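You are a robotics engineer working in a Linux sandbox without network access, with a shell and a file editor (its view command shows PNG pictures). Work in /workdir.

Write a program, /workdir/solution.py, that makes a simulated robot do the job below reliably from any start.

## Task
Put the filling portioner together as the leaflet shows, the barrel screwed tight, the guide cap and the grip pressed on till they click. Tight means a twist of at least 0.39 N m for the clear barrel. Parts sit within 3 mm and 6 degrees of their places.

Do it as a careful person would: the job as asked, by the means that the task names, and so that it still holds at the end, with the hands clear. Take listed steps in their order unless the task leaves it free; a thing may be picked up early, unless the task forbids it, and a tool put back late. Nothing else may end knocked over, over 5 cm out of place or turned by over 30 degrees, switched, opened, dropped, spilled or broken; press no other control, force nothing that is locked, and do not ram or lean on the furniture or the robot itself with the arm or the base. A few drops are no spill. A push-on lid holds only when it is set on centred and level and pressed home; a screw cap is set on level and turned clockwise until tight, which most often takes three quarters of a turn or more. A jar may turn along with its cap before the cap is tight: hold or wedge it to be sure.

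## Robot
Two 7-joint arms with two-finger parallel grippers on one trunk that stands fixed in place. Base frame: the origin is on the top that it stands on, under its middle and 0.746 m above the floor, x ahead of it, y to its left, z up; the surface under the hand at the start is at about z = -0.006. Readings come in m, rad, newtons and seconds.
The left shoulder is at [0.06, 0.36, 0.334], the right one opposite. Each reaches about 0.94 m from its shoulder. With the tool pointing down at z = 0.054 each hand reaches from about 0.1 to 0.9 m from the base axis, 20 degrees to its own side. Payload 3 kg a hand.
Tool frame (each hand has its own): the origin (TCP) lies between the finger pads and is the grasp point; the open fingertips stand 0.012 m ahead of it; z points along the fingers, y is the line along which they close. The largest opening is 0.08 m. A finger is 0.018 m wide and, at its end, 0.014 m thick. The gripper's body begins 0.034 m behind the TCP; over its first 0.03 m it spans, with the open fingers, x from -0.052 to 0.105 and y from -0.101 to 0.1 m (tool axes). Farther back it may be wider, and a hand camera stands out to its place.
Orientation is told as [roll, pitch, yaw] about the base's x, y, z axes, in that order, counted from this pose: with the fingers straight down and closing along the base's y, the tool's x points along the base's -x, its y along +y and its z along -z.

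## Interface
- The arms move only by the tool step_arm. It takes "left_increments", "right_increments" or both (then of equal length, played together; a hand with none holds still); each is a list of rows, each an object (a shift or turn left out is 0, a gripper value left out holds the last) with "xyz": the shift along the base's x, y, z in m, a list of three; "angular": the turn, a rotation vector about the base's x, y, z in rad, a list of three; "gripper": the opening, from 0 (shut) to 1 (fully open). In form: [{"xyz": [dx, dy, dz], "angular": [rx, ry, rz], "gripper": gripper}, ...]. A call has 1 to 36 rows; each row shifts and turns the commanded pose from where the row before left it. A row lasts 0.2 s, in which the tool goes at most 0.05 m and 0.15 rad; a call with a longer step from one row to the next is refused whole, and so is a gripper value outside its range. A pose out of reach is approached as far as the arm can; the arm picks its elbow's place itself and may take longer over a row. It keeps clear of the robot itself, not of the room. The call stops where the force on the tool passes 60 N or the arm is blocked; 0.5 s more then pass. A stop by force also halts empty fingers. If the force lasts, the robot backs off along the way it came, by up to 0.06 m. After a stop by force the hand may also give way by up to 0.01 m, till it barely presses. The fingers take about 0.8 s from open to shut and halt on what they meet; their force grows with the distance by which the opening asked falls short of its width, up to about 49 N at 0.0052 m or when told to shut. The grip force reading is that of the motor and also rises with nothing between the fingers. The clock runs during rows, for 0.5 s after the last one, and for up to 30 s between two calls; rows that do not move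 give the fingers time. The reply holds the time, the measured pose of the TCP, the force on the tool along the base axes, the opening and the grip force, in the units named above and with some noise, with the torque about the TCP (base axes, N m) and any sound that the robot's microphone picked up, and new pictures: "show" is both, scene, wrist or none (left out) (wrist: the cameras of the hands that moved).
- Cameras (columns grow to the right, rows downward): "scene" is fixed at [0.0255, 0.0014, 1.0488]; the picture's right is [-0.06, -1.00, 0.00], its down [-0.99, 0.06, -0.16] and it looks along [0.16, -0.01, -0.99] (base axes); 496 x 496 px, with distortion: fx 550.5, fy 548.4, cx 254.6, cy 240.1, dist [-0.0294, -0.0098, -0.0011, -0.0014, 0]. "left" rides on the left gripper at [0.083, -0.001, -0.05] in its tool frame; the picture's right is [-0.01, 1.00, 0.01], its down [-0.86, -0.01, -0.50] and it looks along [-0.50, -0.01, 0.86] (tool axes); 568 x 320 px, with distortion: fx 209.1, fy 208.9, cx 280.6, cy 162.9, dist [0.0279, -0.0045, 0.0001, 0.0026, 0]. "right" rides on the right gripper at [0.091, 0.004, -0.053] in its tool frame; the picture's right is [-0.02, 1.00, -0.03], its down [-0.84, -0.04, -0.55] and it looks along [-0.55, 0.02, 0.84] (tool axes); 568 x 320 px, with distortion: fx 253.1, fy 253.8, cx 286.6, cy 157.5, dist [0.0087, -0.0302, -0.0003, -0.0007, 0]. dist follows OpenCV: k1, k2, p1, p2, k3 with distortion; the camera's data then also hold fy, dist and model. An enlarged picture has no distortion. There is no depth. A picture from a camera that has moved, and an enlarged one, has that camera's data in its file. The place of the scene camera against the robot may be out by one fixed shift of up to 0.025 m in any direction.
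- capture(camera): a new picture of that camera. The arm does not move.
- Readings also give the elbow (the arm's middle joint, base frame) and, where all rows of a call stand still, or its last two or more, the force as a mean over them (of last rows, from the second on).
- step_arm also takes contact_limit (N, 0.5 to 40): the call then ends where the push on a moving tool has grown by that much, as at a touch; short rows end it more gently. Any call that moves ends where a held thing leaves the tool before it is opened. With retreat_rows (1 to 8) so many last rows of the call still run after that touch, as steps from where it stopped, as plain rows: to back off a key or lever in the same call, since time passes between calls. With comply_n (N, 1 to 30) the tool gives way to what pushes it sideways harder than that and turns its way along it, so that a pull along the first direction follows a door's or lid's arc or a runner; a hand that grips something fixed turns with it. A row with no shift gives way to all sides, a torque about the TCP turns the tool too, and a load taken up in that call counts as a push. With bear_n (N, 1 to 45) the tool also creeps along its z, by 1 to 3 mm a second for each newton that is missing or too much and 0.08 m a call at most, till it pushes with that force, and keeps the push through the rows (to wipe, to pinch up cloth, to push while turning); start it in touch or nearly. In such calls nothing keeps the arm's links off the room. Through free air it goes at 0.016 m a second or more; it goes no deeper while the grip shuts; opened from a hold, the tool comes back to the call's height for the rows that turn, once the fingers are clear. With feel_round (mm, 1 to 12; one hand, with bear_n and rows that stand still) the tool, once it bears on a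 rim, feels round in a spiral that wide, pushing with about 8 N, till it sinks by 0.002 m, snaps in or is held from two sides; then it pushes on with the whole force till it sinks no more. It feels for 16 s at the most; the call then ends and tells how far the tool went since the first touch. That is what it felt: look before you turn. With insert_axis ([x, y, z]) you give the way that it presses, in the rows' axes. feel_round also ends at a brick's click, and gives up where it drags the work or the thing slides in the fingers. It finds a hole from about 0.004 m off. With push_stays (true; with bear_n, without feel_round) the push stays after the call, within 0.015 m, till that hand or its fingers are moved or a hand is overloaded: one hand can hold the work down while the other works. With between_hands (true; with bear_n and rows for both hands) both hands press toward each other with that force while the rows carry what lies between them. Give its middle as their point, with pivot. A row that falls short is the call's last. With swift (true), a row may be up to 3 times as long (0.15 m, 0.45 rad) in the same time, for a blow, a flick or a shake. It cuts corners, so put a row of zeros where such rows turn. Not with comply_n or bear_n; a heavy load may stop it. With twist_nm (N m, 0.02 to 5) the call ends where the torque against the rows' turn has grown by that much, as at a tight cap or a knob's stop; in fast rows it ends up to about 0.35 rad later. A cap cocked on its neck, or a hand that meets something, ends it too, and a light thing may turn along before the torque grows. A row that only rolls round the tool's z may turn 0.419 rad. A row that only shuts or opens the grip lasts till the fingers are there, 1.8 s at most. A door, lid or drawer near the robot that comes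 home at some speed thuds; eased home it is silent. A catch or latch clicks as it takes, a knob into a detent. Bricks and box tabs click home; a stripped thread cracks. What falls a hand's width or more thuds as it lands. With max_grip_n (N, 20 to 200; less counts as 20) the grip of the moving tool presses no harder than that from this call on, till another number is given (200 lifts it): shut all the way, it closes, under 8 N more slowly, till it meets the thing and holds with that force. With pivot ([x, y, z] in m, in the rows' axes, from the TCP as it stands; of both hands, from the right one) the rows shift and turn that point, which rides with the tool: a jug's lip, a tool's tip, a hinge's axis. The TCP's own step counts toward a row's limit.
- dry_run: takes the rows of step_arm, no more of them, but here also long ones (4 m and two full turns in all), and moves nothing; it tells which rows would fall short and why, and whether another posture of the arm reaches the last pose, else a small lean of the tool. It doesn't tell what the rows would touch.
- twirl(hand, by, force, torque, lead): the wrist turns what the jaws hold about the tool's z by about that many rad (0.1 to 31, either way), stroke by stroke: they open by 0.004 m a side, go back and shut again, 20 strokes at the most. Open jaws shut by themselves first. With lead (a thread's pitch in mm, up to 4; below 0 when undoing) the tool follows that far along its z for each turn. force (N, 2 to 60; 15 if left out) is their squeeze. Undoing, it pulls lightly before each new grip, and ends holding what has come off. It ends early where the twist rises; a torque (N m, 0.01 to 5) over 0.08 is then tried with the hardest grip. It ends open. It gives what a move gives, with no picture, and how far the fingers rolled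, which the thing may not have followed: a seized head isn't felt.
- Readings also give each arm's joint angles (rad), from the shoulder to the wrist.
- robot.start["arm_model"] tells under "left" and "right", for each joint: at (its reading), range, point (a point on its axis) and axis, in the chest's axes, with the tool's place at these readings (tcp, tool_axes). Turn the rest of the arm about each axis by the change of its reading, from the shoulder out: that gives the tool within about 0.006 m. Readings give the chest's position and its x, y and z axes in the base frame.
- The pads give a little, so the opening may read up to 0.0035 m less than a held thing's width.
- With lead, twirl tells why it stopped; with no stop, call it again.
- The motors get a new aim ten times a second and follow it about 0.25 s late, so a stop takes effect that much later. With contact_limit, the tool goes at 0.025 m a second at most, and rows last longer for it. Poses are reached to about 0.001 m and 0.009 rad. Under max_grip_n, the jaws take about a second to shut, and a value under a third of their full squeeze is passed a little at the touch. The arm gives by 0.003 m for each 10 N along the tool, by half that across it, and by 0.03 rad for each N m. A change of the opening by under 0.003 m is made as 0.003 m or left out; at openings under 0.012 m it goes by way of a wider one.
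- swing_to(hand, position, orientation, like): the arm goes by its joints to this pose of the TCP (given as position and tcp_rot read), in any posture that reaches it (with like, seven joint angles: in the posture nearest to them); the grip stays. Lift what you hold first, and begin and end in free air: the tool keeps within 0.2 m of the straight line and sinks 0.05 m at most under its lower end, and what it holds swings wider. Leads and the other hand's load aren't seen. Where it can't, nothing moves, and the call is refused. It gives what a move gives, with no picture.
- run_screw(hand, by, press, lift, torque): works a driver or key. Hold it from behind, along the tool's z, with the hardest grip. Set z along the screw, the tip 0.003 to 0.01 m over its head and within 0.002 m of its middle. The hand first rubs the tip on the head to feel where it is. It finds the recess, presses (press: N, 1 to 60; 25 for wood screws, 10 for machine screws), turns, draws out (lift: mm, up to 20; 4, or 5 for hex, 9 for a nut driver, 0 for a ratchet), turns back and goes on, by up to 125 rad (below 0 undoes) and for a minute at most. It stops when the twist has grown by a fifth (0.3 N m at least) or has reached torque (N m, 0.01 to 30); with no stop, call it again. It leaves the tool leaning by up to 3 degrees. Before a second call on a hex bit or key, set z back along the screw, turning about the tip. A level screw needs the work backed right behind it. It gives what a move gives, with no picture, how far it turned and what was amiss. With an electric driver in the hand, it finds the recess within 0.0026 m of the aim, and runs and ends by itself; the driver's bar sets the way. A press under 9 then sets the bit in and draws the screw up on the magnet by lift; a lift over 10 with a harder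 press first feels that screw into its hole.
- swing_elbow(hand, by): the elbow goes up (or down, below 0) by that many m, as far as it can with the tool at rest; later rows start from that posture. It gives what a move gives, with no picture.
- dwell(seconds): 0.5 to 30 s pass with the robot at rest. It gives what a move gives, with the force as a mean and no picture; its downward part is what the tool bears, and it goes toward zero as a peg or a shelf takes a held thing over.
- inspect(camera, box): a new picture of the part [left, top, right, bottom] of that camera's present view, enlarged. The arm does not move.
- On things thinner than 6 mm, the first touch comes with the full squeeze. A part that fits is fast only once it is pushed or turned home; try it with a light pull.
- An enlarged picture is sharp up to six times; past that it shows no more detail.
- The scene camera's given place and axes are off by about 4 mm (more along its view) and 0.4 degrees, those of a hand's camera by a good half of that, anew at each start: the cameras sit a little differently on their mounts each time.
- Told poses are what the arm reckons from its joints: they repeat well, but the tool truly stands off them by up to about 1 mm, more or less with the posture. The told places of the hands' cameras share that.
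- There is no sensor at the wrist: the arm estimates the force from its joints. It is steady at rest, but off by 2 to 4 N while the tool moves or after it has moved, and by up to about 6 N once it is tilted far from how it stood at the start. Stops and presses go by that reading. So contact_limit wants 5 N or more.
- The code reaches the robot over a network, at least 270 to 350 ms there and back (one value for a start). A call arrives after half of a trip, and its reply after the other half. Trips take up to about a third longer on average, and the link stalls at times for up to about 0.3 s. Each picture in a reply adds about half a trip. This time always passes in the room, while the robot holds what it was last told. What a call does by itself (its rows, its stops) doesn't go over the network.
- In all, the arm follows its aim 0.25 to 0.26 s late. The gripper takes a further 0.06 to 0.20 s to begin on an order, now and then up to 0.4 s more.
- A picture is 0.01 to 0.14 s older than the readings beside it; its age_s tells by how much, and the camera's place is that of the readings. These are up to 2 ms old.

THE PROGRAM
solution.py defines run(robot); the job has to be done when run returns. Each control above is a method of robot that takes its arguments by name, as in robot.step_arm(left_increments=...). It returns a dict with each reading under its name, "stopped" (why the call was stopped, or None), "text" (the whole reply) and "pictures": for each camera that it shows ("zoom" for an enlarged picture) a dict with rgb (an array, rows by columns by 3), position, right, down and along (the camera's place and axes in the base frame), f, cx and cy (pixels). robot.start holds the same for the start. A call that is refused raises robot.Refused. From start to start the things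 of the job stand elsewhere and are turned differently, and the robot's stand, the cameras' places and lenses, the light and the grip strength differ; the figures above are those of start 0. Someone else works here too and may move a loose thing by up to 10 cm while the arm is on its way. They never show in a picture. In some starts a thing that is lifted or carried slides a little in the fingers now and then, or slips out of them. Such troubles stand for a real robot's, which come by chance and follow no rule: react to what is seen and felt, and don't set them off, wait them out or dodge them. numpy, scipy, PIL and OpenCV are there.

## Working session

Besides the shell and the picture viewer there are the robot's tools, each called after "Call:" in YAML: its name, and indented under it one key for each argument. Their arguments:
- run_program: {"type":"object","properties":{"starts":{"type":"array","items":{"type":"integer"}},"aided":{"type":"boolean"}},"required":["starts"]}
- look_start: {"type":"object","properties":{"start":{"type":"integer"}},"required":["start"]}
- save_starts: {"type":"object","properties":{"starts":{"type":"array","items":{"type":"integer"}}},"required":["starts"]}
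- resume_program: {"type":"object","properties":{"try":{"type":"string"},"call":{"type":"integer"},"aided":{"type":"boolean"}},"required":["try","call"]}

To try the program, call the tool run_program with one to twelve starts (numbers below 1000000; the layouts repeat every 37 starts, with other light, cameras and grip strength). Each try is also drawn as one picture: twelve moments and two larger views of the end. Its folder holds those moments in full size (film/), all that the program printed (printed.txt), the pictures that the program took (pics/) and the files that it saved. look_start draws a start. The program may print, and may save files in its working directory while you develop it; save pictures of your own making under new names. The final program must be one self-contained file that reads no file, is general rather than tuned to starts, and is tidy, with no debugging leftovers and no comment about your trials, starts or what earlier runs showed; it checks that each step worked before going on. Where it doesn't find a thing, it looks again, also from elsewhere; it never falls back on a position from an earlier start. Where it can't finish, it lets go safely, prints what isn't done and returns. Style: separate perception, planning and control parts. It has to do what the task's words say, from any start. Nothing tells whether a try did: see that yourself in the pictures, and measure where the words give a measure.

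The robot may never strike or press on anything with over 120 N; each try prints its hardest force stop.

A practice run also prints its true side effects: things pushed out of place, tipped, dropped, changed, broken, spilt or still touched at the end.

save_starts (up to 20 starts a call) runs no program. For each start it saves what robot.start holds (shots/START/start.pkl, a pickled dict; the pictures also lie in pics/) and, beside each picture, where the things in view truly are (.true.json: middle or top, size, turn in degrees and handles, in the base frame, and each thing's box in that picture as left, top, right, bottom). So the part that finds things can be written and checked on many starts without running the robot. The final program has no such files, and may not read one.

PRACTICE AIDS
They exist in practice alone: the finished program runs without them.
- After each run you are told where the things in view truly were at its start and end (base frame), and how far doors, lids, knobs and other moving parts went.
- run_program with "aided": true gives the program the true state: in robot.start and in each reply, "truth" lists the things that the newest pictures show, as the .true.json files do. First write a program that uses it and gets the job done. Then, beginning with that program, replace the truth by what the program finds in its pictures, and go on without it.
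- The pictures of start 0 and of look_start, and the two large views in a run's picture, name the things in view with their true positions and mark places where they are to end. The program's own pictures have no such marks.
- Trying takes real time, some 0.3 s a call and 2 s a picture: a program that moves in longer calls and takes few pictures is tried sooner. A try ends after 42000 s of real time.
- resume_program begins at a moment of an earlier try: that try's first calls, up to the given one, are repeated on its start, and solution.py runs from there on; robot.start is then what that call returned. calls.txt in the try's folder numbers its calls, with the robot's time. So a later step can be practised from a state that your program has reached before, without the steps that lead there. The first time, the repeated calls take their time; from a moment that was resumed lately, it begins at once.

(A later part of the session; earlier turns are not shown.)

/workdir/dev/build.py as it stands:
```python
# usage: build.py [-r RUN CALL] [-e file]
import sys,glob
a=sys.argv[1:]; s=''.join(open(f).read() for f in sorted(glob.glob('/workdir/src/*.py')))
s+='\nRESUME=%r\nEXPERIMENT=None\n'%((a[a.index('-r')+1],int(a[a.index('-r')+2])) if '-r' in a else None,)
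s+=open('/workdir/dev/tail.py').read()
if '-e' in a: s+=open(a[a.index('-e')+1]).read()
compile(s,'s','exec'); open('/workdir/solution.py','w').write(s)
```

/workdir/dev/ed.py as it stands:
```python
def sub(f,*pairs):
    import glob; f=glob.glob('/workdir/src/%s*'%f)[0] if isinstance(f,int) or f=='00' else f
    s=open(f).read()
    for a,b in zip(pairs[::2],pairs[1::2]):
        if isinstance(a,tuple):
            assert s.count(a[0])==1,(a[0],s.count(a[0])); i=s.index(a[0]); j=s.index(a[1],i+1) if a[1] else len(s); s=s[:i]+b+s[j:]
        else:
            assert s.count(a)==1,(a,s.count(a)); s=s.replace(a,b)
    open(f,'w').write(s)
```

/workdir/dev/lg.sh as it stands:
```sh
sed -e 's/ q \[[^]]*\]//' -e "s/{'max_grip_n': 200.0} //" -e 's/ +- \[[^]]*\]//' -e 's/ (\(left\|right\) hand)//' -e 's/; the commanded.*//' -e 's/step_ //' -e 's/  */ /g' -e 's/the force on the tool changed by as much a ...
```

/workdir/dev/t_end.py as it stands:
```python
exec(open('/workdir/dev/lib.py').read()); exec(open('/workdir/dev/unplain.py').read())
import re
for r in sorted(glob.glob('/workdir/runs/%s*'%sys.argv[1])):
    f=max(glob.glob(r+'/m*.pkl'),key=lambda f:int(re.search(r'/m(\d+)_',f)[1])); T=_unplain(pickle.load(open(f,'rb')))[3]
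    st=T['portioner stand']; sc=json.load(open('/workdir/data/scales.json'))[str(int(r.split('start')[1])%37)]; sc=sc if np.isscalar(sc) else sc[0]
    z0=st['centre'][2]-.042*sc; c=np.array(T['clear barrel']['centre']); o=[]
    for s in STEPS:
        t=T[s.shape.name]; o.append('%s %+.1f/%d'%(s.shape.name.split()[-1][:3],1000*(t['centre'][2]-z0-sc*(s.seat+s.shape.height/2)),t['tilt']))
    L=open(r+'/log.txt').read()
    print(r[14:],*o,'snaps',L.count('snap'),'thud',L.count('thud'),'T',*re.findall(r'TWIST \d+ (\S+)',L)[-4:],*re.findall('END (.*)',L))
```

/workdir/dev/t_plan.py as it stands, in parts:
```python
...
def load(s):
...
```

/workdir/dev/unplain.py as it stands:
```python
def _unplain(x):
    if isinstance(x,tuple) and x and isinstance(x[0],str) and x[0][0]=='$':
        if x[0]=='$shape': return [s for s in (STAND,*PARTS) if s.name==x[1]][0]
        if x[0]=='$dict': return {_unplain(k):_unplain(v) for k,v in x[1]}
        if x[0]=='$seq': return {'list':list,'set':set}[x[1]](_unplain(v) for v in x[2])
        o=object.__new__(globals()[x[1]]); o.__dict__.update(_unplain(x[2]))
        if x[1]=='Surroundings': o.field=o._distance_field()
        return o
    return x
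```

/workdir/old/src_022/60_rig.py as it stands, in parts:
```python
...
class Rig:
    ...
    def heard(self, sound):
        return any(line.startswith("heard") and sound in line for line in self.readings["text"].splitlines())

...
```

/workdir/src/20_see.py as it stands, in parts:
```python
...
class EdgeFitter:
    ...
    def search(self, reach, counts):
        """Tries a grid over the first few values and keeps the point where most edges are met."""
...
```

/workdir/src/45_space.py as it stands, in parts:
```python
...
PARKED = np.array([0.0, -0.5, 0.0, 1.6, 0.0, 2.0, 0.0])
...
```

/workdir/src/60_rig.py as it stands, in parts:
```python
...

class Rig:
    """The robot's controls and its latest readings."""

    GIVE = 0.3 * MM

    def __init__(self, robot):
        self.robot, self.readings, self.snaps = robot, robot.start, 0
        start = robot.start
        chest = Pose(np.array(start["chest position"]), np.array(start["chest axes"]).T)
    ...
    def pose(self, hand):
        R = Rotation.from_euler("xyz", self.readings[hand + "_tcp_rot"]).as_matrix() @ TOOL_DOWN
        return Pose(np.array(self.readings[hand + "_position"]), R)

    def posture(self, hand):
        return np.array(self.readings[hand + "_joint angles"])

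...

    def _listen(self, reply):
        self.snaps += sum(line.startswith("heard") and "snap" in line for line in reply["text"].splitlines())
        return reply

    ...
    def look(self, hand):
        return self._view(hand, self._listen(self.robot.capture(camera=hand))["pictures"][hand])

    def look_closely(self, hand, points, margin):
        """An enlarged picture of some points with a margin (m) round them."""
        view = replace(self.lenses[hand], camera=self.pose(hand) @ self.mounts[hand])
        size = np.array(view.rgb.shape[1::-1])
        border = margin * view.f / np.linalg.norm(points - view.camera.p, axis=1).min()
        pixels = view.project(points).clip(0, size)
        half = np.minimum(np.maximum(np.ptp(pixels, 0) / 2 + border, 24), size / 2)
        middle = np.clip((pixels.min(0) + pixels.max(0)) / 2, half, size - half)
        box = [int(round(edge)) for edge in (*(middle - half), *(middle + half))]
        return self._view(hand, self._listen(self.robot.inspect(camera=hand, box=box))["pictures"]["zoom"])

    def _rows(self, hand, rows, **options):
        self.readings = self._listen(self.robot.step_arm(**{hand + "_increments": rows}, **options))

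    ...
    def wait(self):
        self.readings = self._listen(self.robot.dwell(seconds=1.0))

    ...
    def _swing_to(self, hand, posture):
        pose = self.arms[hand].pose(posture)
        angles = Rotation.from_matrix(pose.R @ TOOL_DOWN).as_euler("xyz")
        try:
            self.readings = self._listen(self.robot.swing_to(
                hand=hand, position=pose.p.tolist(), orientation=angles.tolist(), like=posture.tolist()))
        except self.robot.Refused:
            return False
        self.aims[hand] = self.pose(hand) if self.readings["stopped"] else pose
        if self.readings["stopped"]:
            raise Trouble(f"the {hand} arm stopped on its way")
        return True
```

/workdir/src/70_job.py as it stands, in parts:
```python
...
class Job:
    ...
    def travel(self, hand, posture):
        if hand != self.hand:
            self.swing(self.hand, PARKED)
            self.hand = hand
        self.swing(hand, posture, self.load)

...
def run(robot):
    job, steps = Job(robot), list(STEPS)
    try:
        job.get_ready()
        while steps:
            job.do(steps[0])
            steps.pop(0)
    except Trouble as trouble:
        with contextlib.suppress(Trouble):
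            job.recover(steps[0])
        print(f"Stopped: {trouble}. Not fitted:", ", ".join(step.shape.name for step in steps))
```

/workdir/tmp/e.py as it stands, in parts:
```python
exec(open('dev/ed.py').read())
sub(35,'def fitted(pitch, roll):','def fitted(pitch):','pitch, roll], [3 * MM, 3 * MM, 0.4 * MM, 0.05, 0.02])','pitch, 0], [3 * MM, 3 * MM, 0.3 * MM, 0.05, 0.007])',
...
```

Call:
run_program:
  starts: [86,90,92,94,95,97,101,105,108,109]
  aided: true

```text
start 86: the program ran to its end; ended at 634 s after 345 calls; force stops 0; side effects: none; picture: runs/048_start86/film.png
truly, at the start (base frame, m): portioner stand middle [0.255, -0.095, 0.032], turned 91.0 degrees; steel nozzle middle [0.425, 0.286, 0.01], turned -39.0 degrees; red valve middle [0.347, -0.013, 0.0], turned -93.0 degrees; white seal ring middle [0.415, 0.114, -0.005], turned 157.0 degrees; piston middle [0.478, -0.051, 0.043], turned -112.0 degrees; blue piston ring middle [0.5, -0.364, -0.005], turned -60.0 degrees; brass portion sleeve middle [0.412, 0.046, 0.0], turned -173.0 degrees; clear barrel middle [0.16, 0.204, 0.018], turned -84.0 degrees; black guide cap middle [0.09, -0.188, -0.001], turned 119.0 degrees; red piston grip middle [0.369, -0.072, 0.006], turned -109.0 degrees; portioner leaflet middle [0.61, -0.01, 0.12], turned -86.0 degrees; small bamboo basket middle [0.336, -0.639, 0.018], turned 19.0 degrees; drying block middle [0.292, 0.167, 0.007], turned -67.0 degrees
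truly, at the end (base frame, m): portioner stand middle [0.255, -0.095, 0.032], turned 91.0 degrees; steel nozzle middle [0.266, -0.095, 0.063], turned -70.0 degrees; red valve middle [0.265, -0.095, 0.082], turned -64.0 degrees; white seal ring middle [0.265, -0.094, 0.086], turned 123.0 degrees; piston middle [0.265, -0.095, 0.147], turned 156.0 degrees; brass portion sleeve middle [0.266, -0.095, 0.177], turned 82.0 degrees; clear barrel middle [0.265, -0.095, 0.112], turned 96.0 degrees; black guide cap middle [0.265, -0.095, 0.161], turned 160.0 degrees; red piston grip middle [0.265, -0.095, 0.203], turned -31.0 degrees; drying block middle [0.292, 0.167, 0.007], turned -67.0 degrees; portioner leaflet middle [0.61, -0.01, 0.12], turned -86.0 degrees

start 90: the program ran to its end; ended at 846 s after 452 calls; force stops 0; side effects: none; picture: runs/048_start90/film.png
truly, at the start (base frame, m): portioner stand middle [0.289, -0.16, 0.035], turned 8.0 degrees; steel nozzle middle [0.081, 0.149, 0.013], turned 49.0 degrees; red valve middle [0.298, -0.344, 0.003], turned 32.0 degrees; white seal ring middle [0.355, 0.397, -0.001], turned 89.0 degrees; piston middle [0.099, -0.113, 0.046], turned -158.0 degrees; blue piston ring middle [0.441, -0.389, -0.002], turned 96.0 degrees; brass portion sleeve middle [0.335, 0.118, 0.003], turned 29.0 degrees; clear barrel middle [0.275, 0.037, 0.021], turned 173.0 degrees; black guide cap middle [0.401, -0.258, 0.002], turned -143.0 degrees; red piston grip middle [0.211, -0.318, 0.009], turned -91.0 degrees; portioner leaflet middle [0.512, 0.038, 0.124], turned -102.0 degrees; small bamboo basket middle [0.319, -0.543, 0.018], turned -19.0 degrees
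truly, at the end (base frame, m): portioner stand middle [0.289, -0.16, 0.035], turned 8.0 degrees; blue piston ring middle [0.291, -0.169, 0.109], turned 133.0 degrees; brass portion sleeve middle [0.292, -0.17, 0.18], turned 13.0 degrees; clear barrel middle [0.291, -0.169, 0.113], turned 59.0 degrees; black guide cap middle [0.291, -0.169, 0.162], turned -165.0 degrees; red piston grip middle [0.291, -0.169, 0.204], turned 38.0 degrees; portioner leaflet middle [0.512, 0.038, 0.124], turned -102.0 degrees
T 155 the white seal ring isn't seen where it should be

start 92: the program ran to its end; ended at 718 s after 372 calls; force stops 1, the hardest at 60 N; side effects: none; picture: runs/048_start92/film.png
truly, at the start (base frame, m): portioner stand middle [0.377, -0.074, 0.041], turned 176.0 degrees; steel nozzle middle [0.133, 0.208, 0.019], turned -4.0 degrees; red valve middle [0.261, 0.047, 0.008], turned 74.0 degrees; white seal ring middle [0.242, -0.099, 0.004], turned 126.0 degrees; piston middle [0.257, -0.009, 0.052], turned 59.0 degrees; blue piston ring middle [0.12, -0.127, 0.004], turned -29.0 degrees; brass portion sleeve middle [0.125, 0.084, 0.008], turned 52.0 degrees; clear barrel middle [0.395, 0.206, 0.027], turned 139.0 degrees; black guide cap middle [0.28, -0.292, 0.007], turned 2.0 degrees; red piston grip middle [0.217, -0.204, 0.015], turned -62.0 degrees; portioner leaflet middle [0.605, 0.022, 0.13], turned -87.0 degrees; small bamboo basket middle [0.282, -0.549, 0.023], turned -26.0 degrees; small bamboo basket middle [0.509, -0.691, 0.023], turned -47.0 degrees
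truly, at the end (base frame, m): portioner stand middle [0.376, -0.075, 0.041], turned 176.0 degrees; steel nozzle middle [0.378, -0.065, 0.072], turned -92.0 degrees; red valve middle [0.378, -0.066, 0.091], turned 89.0 degrees; white seal ring middle [0.378, -0.066, 0.096], turned 19.0 degrees; piston middle [0.377, -0.065, 0.157], turned 0.0 degrees; blue piston ring middle [0.377, -0.065, 0.117], turned -41.0 degrees; brass portion sleeve middle [0.377, -0.065, 0.188], turned 165.0 degrees; clear barrel middle [0.377, -0.065, 0.121], turned -126.0 degrees; black guide cap middle [0.377, -0.065, 0.171], turned -65.0 degrees; red piston grip middle [0.377, -0.065, 0.214], turned -37.0 degrees; portioner leaflet middle [0.605, 0.022, 0.13], turned -87.0 degrees; drying block middle [0.292, 0.199, 0.016], turned -90.0 degrees

start 94: the program ran to its end; ended at 820 s after 413 calls; force stops 0; side effects: none; picture: runs/048_start94/film.png
truly, at the start (base frame, m): portioner stand middle [0.261, 0.034, 0.044], turned -88.0 degrees; steel nozzle middle [0.254, 0.432, 0.02], turned 34.0 degrees; red valve middle [0.407, -0.089, 0.009], turned -60.0 degrees; white seal ring middle [0.36, 0.615, 0.004], turned -68.0 degrees; piston middle [0.324, -0.074, 0.056], turned 13.0 degrees; blue piston ring middle [0.121, -0.008, 0.004], turned 16.0 degrees; brass portion sleeve middle [0.371, 0.177, 0.009], turned 148.0 degrees; clear barrel middle [0.375, 0.412, 0.029], turned 156.0 degrees; black guide cap middle [0.24, -0.232, 0.008], turned 0.0 degrees; red piston grip middle [0.427, 0.03, 0.016], turned -106.0 degrees; portioner leaflet middle [0.583, 0.111, 0.143], turned -87.0 degrees; small bamboo basket middle [0.296, -0.423, 0.025], turned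 -40.0 degrees; small bamboo basket middle [0.505, -0.563, 0.025], turned -102.0 degrees
truly, at the end (base frame, m): portioner stand middle [0.26, 0.033, 0.044], turned -89.0 degrees; steel nozzle middle [0.251, 0.033, 0.077], turned -57.0 degrees; red valve middle [0.251, 0.033, 0.098], turned -32.0 degrees; piston middle [0.25, 0.034, 0.169], turned -2.0 degrees; brass portion sleeve middle [0.249, 0.033, 0.202], turned 58.0 degrees; clear barrel middle [0.25, 0.033, 0.131], turned -26.0 degrees; black guide cap middle [0.25, 0.033, 0.184], turned -92.0 degrees; red piston grip middle [0.25, 0.034, 0.23], turned -88.0 degrees; drying block middle [0.23, 0.278, 0.017], turned -79.0 degrees; portioner leaflet middle [0.583, 0.111, 0.143], turned -87.0 degrees
T 92 the left hand was held up

start 95: the program ran to its end; ended at 830 s after 402 calls; force stops 0; side effects: none; picture: runs/048_start95/film.png
truly, at the start (base frame, m): portioner stand middle [0.299, -0.087, 0.031], turned -115.0 degrees; steel nozzle middle [0.35, -0.213, 0.009], turned 79.0 degrees; red valve middle [0.399, 0.232, -0.001], turned 14.0 degrees; white seal ring middle [0.094, 0.069, -0.005], turned 130.0 degrees; piston middle [0.462, -0.11, 0.043], turned 74.0 degrees; blue piston ring middle [0.094, -0.101, -0.005], turned -24.0 degrees; brass portion sleeve middle [0.216, -0.289, -0.001], turned 146.0 degrees; clear barrel middle [0.32, 0.121, 0.018], turned -21.0 degrees; black guide cap middle [0.433, 0.133, -0.002], turned 8.0 degrees; red piston grip middle [0.482, 0.016, 0.006], turned -80.0 degrees; portioner leaflet middle [0.615, 0.033, 0.116], turned -91.0 degrees; drying block middle [0.327, 0.303, 0.022], turned -126.0 degrees; small bamboo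 basket middle [0.304, -0.491, 0.014], turned -4.0 degrees
truly, at the end (base frame, m): portioner stand middle [0.3, -0.087, 0.031], turned -118.0 degrees; red valve middle [0.292, -0.082, 0.081], turned 14.0 degrees; white seal ring middle [0.292, -0.082, 0.086], turned 171.0 degrees; brass portion sleeve middle [0.292, -0.082, 0.176], turned -109.0 degrees; clear barrel middle [0.291, -0.082, 0.111], turned -67.0 degrees; black guide cap middle [0.291, -0.082, 0.16], turned 38.0 degrees; red piston grip middle [0.291, -0.082, 0.202], turned 62.0 degrees; portioner leaflet middle [0.615, 0.033, 0.116], turned -91.0 degrees
T 66 the red valve isn't seen where it should be

start 97: the program ran to its end; ended at 761 s after 385 calls; force stops 0; side effects: none; picture: runs/048_start97/film.png
truly, at the start (base frame, m): portioner stand middle [0.25, -0.042, 0.036], turned 93.0 degrees; steel nozzle middle [0.337, -0.371, 0.012], turned -157.0 degrees; red valve middle [0.287, 0.07, 0.001], turned -39.0 degrees; white seal ring middle [0.264, 0.267, -0.003], turned 31.0 degrees; piston middle [0.046, -0.178, 0.048], turned -108.0 degrees; blue piston ring middle [0.429, -0.039, -0.004], turned 112.0 degrees; brass portion sleeve middle [0.35, -0.279, 0.001], turned 72.0 degrees; clear barrel middle [0.124, 0.184, 0.021], turned -3.0 degrees; black guide cap middle [0.255, -0.214, 0.0], turned -167.0 degrees; red piston grip middle [0.359, 0.091, 0.009], turned 65.0 degrees; portioner leaflet middle [0.57, -0.074, 0.125], turned -90.0 degrees; small bamboo basket middle [0.283, -0.617, 0.017], turned -86.0 degrees; drying block middle [0.259, 0.139, 0.01], turned -134.0 degrees; small bamboo basket middle [0.462, -0.717, 0.017], turned -115.0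 degrees
truly, at the end (base frame, m): portioner stand middle [0.25, -0.041, 0.036], turned 90.0 degrees; red valve middle [0.26, -0.041, 0.09], turned -57.0 degrees; white seal ring middle [0.26, -0.041, 0.095], turned 104.0 degrees; piston middle [0.261, -0.042, 0.161], turned 163.0 degrees; blue piston ring middle [0.26, -0.042, 0.118], turned 68.0 degrees; brass portion sleeve middle [0.261, -0.041, 0.193], turned -18.0 degrees; clear barrel middle [0.26, -0.041, 0.123], turned -30.0 degrees; black guide cap middle [0.26, -0.041, 0.176], turned -39.0 degrees; red piston grip middle [0.261, -0.042, 0.222], turned -2.0 degrees; drying block middle [0.259, 0.139, 0.01], turned -134.0 degrees; portioner leaflet middle [0.57, -0.074, 0.125], turned -90.0 degrees

start 101: the program ran to its end; ended at 681 s after 361 calls; force stops 0; side effects: none; picture: runs/048_start101/film.png
truly, at the start (base frame, m): portioner stand middle [0.198, -0.176, 0.032], turned 102.0 degrees; steel nozzle middle [0.121, 0.177, 0.01], turned -148.0 degrees; red valve middle [0.439, -0.152, 0.0], turned -108.0 degrees; white seal ring middle [0.533, 0.258, -0.004], turned 60.0 degrees; piston middle [0.14, 0.097, 0.043], turned -155.0 degrees; blue piston ring middle [0.08, 0.059, -0.005], turned 58.0 degrees; brass portion sleeve middle [0.319, -0.218, 0.0], turned -141.0 degrees; clear barrel middle [0.227, -0.022, 0.018], turned 148.0 degrees; black guide cap middle [0.385, -0.012, -0.001], turned -113.0 degrees; red piston grip middle [0.329, -0.155, 0.007], turned -109.0 degrees; portioner leaflet middle [0.579, -0.151, 0.126], turned -87.0 degrees; drying block middle [0.289, 0.168, 0.008], turned -60.0 degrees; small bamboo basket middle [0.289, -0.641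, 0.017], turned -7.0 degrees
truly, at the end (base frame, m): portioner stand middle [0.2, -0.178, 0.032], turned 98.0 degrees; steel nozzle middle [0.21, -0.177, 0.062], turned 72.0 degrees; white seal ring middle [0.211, -0.177, 0.086], turned -5.0 degrees; piston middle [0.21, -0.177, 0.146], turned -112.0 degrees; blue piston ring middle [0.21, -0.177, 0.107], turned 81.0 degrees; brass portion sleeve middle [0.211, -0.178, 0.177], turned -93.0 degrees; clear barrel middle [0.21, -0.177, 0.111], turned 20.0 degrees; black guide cap middle [0.21, -0.177, 0.16], turned -118.0 degrees; red piston grip middle [0.21, -0.177, 0.202], turned -103.0 degrees; portioner leaflet middle [0.579, -0.151, 0.126], turned -87.0 degrees

start 105: the program ran to its end; ended at 647 s after 351 calls; force stops 0; side effects: none; picture: runs/048_start105/film.png
truly, at the start (base frame, m): portioner stand middle [0.31, 0.113, 0.035], turned -3.0 degrees; steel nozzle middle [0.152, -0.182, 0.013], turned 110.0 degrees; red valve middle [0.355, 0.297, 0.003], turned 29.0 degrees; white seal ring middle [0.623, 0.543, -0.002], turned 148.0 degrees; piston middle [0.458, 0.127, 0.046], turned 179.0 degrees; blue piston ring middle [0.161, 0.131, -0.002], turned -118.0 degrees; brass portion sleeve middle [0.42, 0.288, 0.003], turned 176.0 degrees; clear barrel middle [0.408, 0.438, 0.021], turned 44.0 degrees; black guide cap middle [0.152, 0.005, 0.002], turned 30.0 degrees; red piston grip middle [0.249, 0.274, 0.009], turned 1.0 degrees; portioner leaflet middle [0.604, 0.185, 0.124], turned -91.0 degrees; drying block middle [0.277, 0.404, 0.01], turned -100.0 degrees
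truly, at the end (base frame, m): portioner stand middle [0.311, 0.112, 0.035], turned -3.0 degrees; red valve middle [0.31, 0.102, 0.085], turned -46.0 degrees; white seal ring middle [0.31, 0.102, 0.09], turned 103.0 degrees; piston middle [0.31, 0.103, 0.151], turned -137.0 degrees; blue piston ring middle [0.31, 0.103, 0.11], turned -102.0 degrees; brass portion sleeve middle [0.31, 0.103, 0.181], turned -169.0 degrees; clear barrel middle [0.31, 0.103, 0.115], turned -11.0 degrees; black guide cap middle [0.31, 0.103, 0.164], turned 45.0 degrees; red piston grip middle [0.31, 0.103, 0.207], turned 95.0 degrees; portioner leaflet middle [0.604, 0.185, 0.124], turned -91.0 degrees; drying block middle [0.277, 0.404, 0.01], turned -100.0 degrees

start 108: the program ran to its end; ended at 707 s after 365 calls; force stops 0; side effects: none; picture: runs/048_start108/film.png
truly, at the start (base frame, m): portioner stand middle [0.243, -0.081, 0.041], turned -83.0 degrees; steel nozzle middle [0.378, 0.008, 0.017], turned -43.0 degrees; red valve middle [0.367, -0.449, 0.006], turned 45.0 degrees; white seal ring middle [0.525, 0.14, 0.001], turned 104.0 degrees; piston middle [0.319, -0.233, 0.054], turned -138.0 degrees; blue piston ring middle [0.21, -0.298, 0.001], turned 171.0 degrees; brass portion sleeve middle [0.396, -0.07, 0.006], turned 56.0 degrees; clear barrel middle [0.294, 0.256, 0.026], turned 167.0 degrees; black guide cap middle [0.188, -0.219, 0.005], turned 176.0 degrees; red piston grip middle [0.333, -0.333, 0.013], turned 92.0 degrees; portioner leaflet middle [0.58, -0.187, 0.131], turned -95.0 degrees; drying block middle [0.304, 0.109, 0.071], turned 69.0 degrees; small bamboo basket middle [0.394, -0.848, 0.023], turned -34.0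 degrees
truly, at the end (base frame, m): portioner stand middle [0.243, -0.082, 0.041], turned -83.0 degrees; steel nozzle middle [0.233, -0.084, 0.075], turned 2.0 degrees; white seal ring middle [0.232, -0.084, 0.101], turned 92.0 degrees; piston middle [0.233, -0.084, 0.169], turned -139.0 degrees; blue piston ring middle [0.232, -0.083, 0.125], turned -86.0 degrees; brass portion sleeve middle [0.232, -0.084, 0.202], turned 145.0 degrees; clear barrel middle [0.233, -0.083, 0.13], turned 15.0 degrees; black guide cap middle [0.233, -0.083, 0.184], turned 169.0 degrees; red piston grip middle [0.233, -0.084, 0.231], turned 118.0 degrees; drying block middle [0.304, 0.109, 0.071], turned 69.0 degrees

start 109: the program ran to its end; ended at 1074 s after 527 calls; force stops 0; side effects: none; picture: runs/048_start109/film.png
truly, at the start (base frame, m): portioner stand middle [0.266, 0.069, 0.035], turned -137.0 degrees; steel nozzle middle [0.405, 0.275, 0.012], turned 63.0 degrees; red valve middle [0.238, -0.06, 0.001], turned 31.0 degrees; white seal ring middle [0.674, 0.365, -0.003], turned 102.0 degrees; piston middle [0.401, -0.071, 0.047], turned 169.0 degrees; blue piston ring middle [0.308, -0.122, -0.003], turned -100.0 degrees; brass portion sleeve middle [0.211, -0.258, 0.001], turned 4.0 degrees; clear barrel middle [0.531, 0.354, 0.021], turned -9.0 degrees; black guide cap middle [0.125, -0.119, 0.0], turned 85.0 degrees; red piston grip middle [0.111, -0.213, 0.009], turned -27.0 degrees; portioner leaflet middle [0.601, 0.061, 0.125], turned -97.0 degrees; small bamboo basket middle [0.406, -0.608, 0.016], turned -31.0 degrees; drying block middle [0.287, 0.296, 0.01], turned -100.0 degrees; small bamboo basket middle [0.218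, -0.483, 0.016], turned 4.0 degrees
truly, at the end (base frame, m): portioner stand middle [0.267, 0.069, 0.035], turned -138.0 degrees; steel nozzle middle [0.26, 0.076, 0.067], turned -19.0 degrees; white seal ring middle [0.26, 0.074, 0.092], turned -106.0 degrees; piston middle [0.26, 0.077, 0.156], turned -162.0 degrees; brass portion sleeve middle [0.26, 0.077, 0.187], turned -102.0 degrees; clear barrel middle [0.26, 0.076, 0.119], turned -146.0 degrees; black guide cap middle [0.26, 0.076, 0.17], turned 70.0 degrees; red piston grip middle [0.26, 0.077, 0.215], turned -139.0 degrees; drying block middle [0.287, 0.296, 0.01], turned -100.0 degrees; portioner leaflet middle [0.601, 0.061, 0.125], turned -97.0 degrees
T 54 the right hand was held up
```

```bash
cd /workdir && python3 dev/t_end.py 048
```

```text
048_start101 noz -0.6/0 val -0.6/0 rin -0.2/0 bar -0.8/0 pis -1.3/0 rin -0.4/0 cap -0.4/0 sle +0.1/0 gri -1.2/0 snaps 2 thud 0 T 0.62 0.76 0.89 0.83 cpu 80
048_start105 noz +0.1/0 val -0.1/0 rin +0.3/0 bar -0.5/0 pis -0.3/0 rin -1.1/0 cap -0.6/0 sle -0.2/0 gri -0.7/0 snaps 2 thud 0 T 0.7 0.52 0.93 0.82 cpu 65
048_start108 noz +0.1/0 val +0.1/0 rin +0.0/0 bar +0.8/0 pis +0.5/0 rin +0.6/0 cap +1.0/0 sle +0.7/0 gri +0.7/0 snaps 2 thud 0 T 0.31 0.31 0.79 0.99 cpu 86
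048_start109 noz -0.2/0 val -0.1/0 rin +0.1/0 bar +0.3/0 pis -0.0/0 rin -0.1/0 cap +0.2/0 sle -0.2/0 gri +0.3/0 snaps 2 thud 0 T 0.25 0.76 0.92 1.12 cpu 136
048_start86 noz +0.2/0 val +0.2/0 rin -0.5/0 bar -0.1/0 pis -0.8/0 rin -0.7/0 cap +0.0/0 sle -0.6/0 gri -0.9/0 snaps 2 thud 0 T 0.44 0.67 0.8 0.95 cpu 61
048_start90 noz -0.4/0 val -0.3/0 rin -0.9/0 bar -1.2/0 pis -1.5/0 rin -0.9/0 cap -0.6/0 sle +1.0/0 gri -1.1/0 snaps 2 thud 0 T 0.53 0.55 0.54 1.13 cpu 91
048_start92 noz -0.1/0 val -0.3/0 rin +0.0/0 bar -0.9/0 pis -0.9/0 rin -0.4/2 cap -0.2/0 sle +0.0/0 gri -0.6/0 snaps 2 thud 0 T 0.15 0.63 0.9 1.21 cpu 71
048_start94 noz -0.4/0 val -0.1/0 rin -0.1/0 bar +0.1/0 pis -0.6/0 rin -0.2/0 cap +0.1/0 sle +0.1/0 gri -0.6/0 snaps 2 thud 0 T 1.1 1.01 cpu 97
048_start95 noz +0.4/0 val +0.4/0 rin +0.8/0 bar +0.2/0 pis -0.3/0 rin -0.4/0 cap +0.6/0 sle +0.1/0 gri -0.2/0 snaps 2 thud 0 T 0.7 0.64 0.98 1.0 cpu 96
048_start97 noz -0.2/0 val +0.2/0 rin +0.2/0 bar +0.5/0 pis +0.1/0 rin +0.3/0 cap +0.8/0 sle -0.1/0 gri +0.4/0 snaps 2 thud 0 T 0.51 0.59 0.57 1.41 cpu 79
```

```bash
cd /workdir; grep -l crack runs/0[34]*/log.txt; cat > dev/t_turn.py <<'E'
import re,glob,json,sys,numpy as np
S=json.load(open('data/scales.json')); o=[]
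for r in sorted(sum((glob.glob('runs/%s*'%p) for p in sys.argv[1:]),[])):
    try: L=open(r+'/log.txt').read()
    except: continue
    M=re.findall(r"MARK \d+ \['clear barrel'\].*\n(.*TRUTH.*)\n(.*TRUTH.*)",L)
    if len(M)<2: continue
    def rel(m):
        y={('bar' in l):float(re.search(r'\]\, (\S+),',l)[1]) for l in m}; return y[True]-y[False]
    T=re.findall(r'TWIST \d+ (\S+)',L); k=int(r.split('start')[1])%37
    o.append((S[str(k)],k,r[5:],(rel(M[0])-rel(M[-1]))%360,len(T),T[-3:]))
for x in sorted(o): print('%.3f %2d %s %.0f n%d'%x[:5],*x[5])
E
python3 dev/t_turn.py 040 043 048; grep -B2 "TROUBLE" runs/048_start94/log.txt runs/048_start109/log.txt | sh dev/lg.sh | cut -c18-330; grep -e MOVED -e PLAN runs/048_start109/log.txt | head -20 | cut -c1-120
```

```text
0.933 28 040_start28 75 n12 0.63 0.81 0.7
0.941 11 043_start85 122 n5 0.74 0.86 0.95
0.948  0 040_start74 181 n20 0.35 0.53 1.21
0.963  1 040_start75 341 n7 0.56 0.88 0.96
0.966 16 048_start90 331 n4 0.55 0.54 1.13
0.966 24 040_start98 344 n65 0.11 0.94 1.11
0.973 21 048_start95 96 n5 0.64 0.98 1.0
0.973 27 048_start101 323 n7 0.76 0.89 0.83
0.977 12 048_start86 272 n4 0.67 0.8 0.95
0.981 31 048_start105 317 n5 0.52 0.93 0.82
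0.985 10 043_start84 89 n3 0.68 0.92 1.18
0.986  4 043_start78 69 n15 0.95 0.25 1.14
0.986 18 048_start92 71 n10 0.63 0.9 1.21
1.019 32 040_start106 118 n4 0.65 0.78 1.46
1.019 32 043_start106 135 n49 0.51 1.05 1.08
1.021  5 043_start79 14 n16 0.71 0.87 1.24
1.021 35 048_start109 121 n4 0.76 0.92 1.12
1.054 23 048_start97 91 n20 0.59 0.57 1.41
1.060 20 048_start94 318 n2 1.1 1.01
1.060 29 040_start29 251 n10 0.55 1.01 2.08
1.069  3 043_start77 320 n18 0.51 0.84 1.93
1.076 34 048_start108 43 n10 0.31 0.79 0.99
log.txt- # MOVED white seal ring [0.361, 0.615, 0.005] [0.348, 0.612, 0.011] 19
log.txt-92 l 192.1 [360.8 615.8 117.5] [-0. -0.01 1.31] F [1.6, 0.5, 0.1] T -0.06 gap 40.3 0.0 stopped in row 5: the held thing left the tool
log.txt: # TROUBLE 92 the left hand was held up ['carry_out', 'pick', 'withdraw', 'go']

/log.txt-53 r 128.5 [403.5 274.1 35.3] [-0. -0. 0.] F [0.0, 0.4, 1.9] T -0.18 gap 45.6 59.9 
/log.txt-54 r 130.3 [403.2 274. 138.8] [-0.01 -0. 0. ] F [0.6, -0.3, 0.5] T -0.14 gap 0.0 45.4 stopped in row 5: the held thing left the tool
/log.txt: # TROUBLE 54 the right hand was held up ['carry_out', 'pick', 'withdraw', 'go']
  # PLAN steel nozzle tilt 0 right lean 0.00 -> 0.00 seated cost 0.3
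  # PLAN steel nozzle tilt 180 right lean -0.59 -> 0.91 to tilt 94 cost 6.7
  # MOVED steel nozzle [0.405, 0.274, 0.012] [0.397, 0.196, 0.012] 180
  # MOVED steel nozzle [0.401, -0.206, 0.017] [0.408, -0.211, 0.008] 63
  # MOVED steel nozzle [0.408, -0.211, 0.008] [0.412, -0.21, 0.008] 63
  # PLAN steel nozzle tilt 63 left lean 0.39 -> -0.69 seated cost 2.9
  # PLAN red valve tilt 0 right lean 0.00 -> 0.00 seated cost 0.6
  # PLAN white seal ring tilt 0 left lean -0.20 -> -0.20 seated cost 1.6
  # PLAN clear barrel tilt 94 left lean 0.00 -> 0.00 to tilt 94 cost 7.8
  # MOVED clear barrel [0.418, 0.156, 0.021] [0.423, 0.158, 0.021] 94
  # PLAN clear barrel tilt 94 right lean -0.20 -> 1.44 to tilt 0 cost 4.7
  # PLAN clear barrel tilt 0 left lean 0.00 -> 0.00 seated cost 0.7
  # PLAN piston tilt 0 right lean 0.00 -> 0.00 seated cost 0.2
  # PLAN blue piston ring tilt 0 left lean 0.00 -> 0.00 seated cost 0.8
  # PLAN black guide cap tilt 0 left lean 0.20 -> 0.20 seated cost 1.6
  # PLAN brass portion sleeve tilt 0 left lean -0.20 -> -0.20 seated cost 1.6
  # PLAN red piston grip tilt 0 left lean -0.40 -> -0.40 seated cost 1.8
```

```bash
cd /workdir && cat dev/t_yaw.py; python3 dev/t_turn.py 02 03 04 | awk '{c[$2]++; l[$2]=l[$2]" "$3":"$4} END{for(k in c) if(c[k]>1) print l[k]}'; for p in 02 03 04; do python3 dev/t_yaw.py $p 2>/dev/null; done | cut -d'|' -f1 | awk 'NF>1{split($1,a,"start"); k=a[2]%37; split($2,b,":"); c[k]++; l[k]=l[k]" "$1":"b[2]} END{for(k in c) if(c[k]>1) print l[k]}'
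```

```text
import sys,glob,pickle,re
def tr(f):
    d=pickle.load(open(f,'rb'))[2][3][1]; o={}
    for k,v in d:
        if k in('clear barrel','portioner stand'): o[k]=dict(v[1])['yaw']
    return o
for r in sorted(sum((glob.glob('runs/%s*'%a) for a in sys.argv[1:]),[])):
    L=[l for l in open(r+'/log.txt') if "TWIST" in l]
    n=int(L[-1].split()[2]) if L else 0; o=[]; last=None
    for f in sorted(glob.glob(r+'/m*.pkl')):
        k=int(f.split('/m')[1][:3])
        if k>n and ('stack' in f or 'seat' in f):
            t=tr(f); a=round((t['clear barrel']-t.get('portioner stand',0))%360)
            if a!=last: o.append('%d:%d'%(k,a)); last=a
    print(r[5:],*o,'| T',*[l.split()[3] for l in L][-7:])
 032_start8:32 033_start8:33
 034_start83:87 038_start83:92
 023_start12:271 048_start86:272
 023_start15:290 027_start15:290
 023_start16:329 048_start90:331
 023_start18:71 048_start92:71
 023_start21:95 048_start95:96
 033_start22:308 038_start22:308
 027_start23:90 048_start97:91
 032_start26:58 033_start26:58
 027_start27:316 048_start101:323
 034_start28:11 039_start28:73 040_start28:75
 039_start29:252 040_start29:251
 027_start30:94 034_start30:94
 040_start106:118 043_start106:135
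 027_start34:28 048_start108:43
 032_start36:123 033_start36:124
 030_start6:158 034_start80:158
 030_start7:324 034_start81:324
 030_start8:76 032_start8:76 033_start8:76
 030_start9:49 034_start83:50 035_start83:168 036_start83:168 037_start83:168 038_start83:50
 023_start18:323 024_start18:24
 030_start22:210 033_start22:210 038_start22:210
 030_start25:10 034_start25:10
 032_start26:108 033_start26:108
 030_start28:172 034_start28:172 038_start28:253 039_start28:172 040_start28:70
 030_start29:172 034_start29:172 039_start29:172 040_start29:207
 030_start30:330 034_start30:330
 040_start106:349 043_start106:44 044_start106:221 045_start106:221
 030_start33:303 034_start33:303
 030_start36:93 032_start36:93 033_start36:93
```

```bash
cd /workdir; python3 - <<'E'
exec(open('dev/ed.py').read())
sub(60,'''class Rig:''','''class Refusal(Trouble):
    """A call that the robot didn't take."""


class Rig:''',
'''    def _listen(self, reply):
''','''    def _call(self, control, **arguments):
        """Uses one of the robot's controls and counts the clicks that are heard."""
        try:
            reply = getattr(self.robot, control)(**arguments)
        except self.robot.Refused as refused:
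            raise Refusal(f"{control} was refused: {refused}") from refused
''','self._listen(self.robot.capture(camera=hand))','self._call("capture", camera=hand)',
'self._listen(self.robot.inspect(camera=hand, box=box))','self._call("inspect", camera=hand, box=box)',
'self._listen(self.robot.step_arm(**{hand + "_increments": rows}, **options))','self._call("step_arm", **{hand + "_increments": rows}, **options)',
'self._listen(self.robot.dwell(seconds=1.0))','self._call("dwell", seconds=1.0)',
'''self._listen(self.robot.swing_to(
                hand=hand, position=pose.p.tolist(), orientation=angles.tolist(), like=posture.tolist()))
        except self.robot.Refused:''','''self._call("swing_to", hand=hand, position=pose.p.tolist(), orientation=angles.tolist(),
                                       like=posture.tolist())
        except Refusal:''')
sub(70,'''", ".join(step.shape.name for step in steps))''','''", ".join(step.shape.name for step in steps))
    with contextlib.suppress(Trouble):
        job.travel(job.hand, PARKED)''')
E
tail -c 600 src/70_job.py; python3 dev/build.py
```

```text
          except Trouble:
                self.world.doubtful.add(step.shape)
                if attempt == self.ATTEMPTS - 1:
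                    raise


def run(robot):
    job, steps = Job(robot), list(STEPS)
    try:
        job.get_ready()
        while steps:
            job.do(steps[0])
            steps.pop(0)
    except Trouble as trouble:
        with contextlib.suppress(Trouble):
            job.recover(steps[0])
        print(f"Stopped: {trouble}. Not fitted:", ", ".join(step.shape.name for step in steps))
    with contextlib.suppress(Trouble):
        job.travel(job.hand, PARKED)
```

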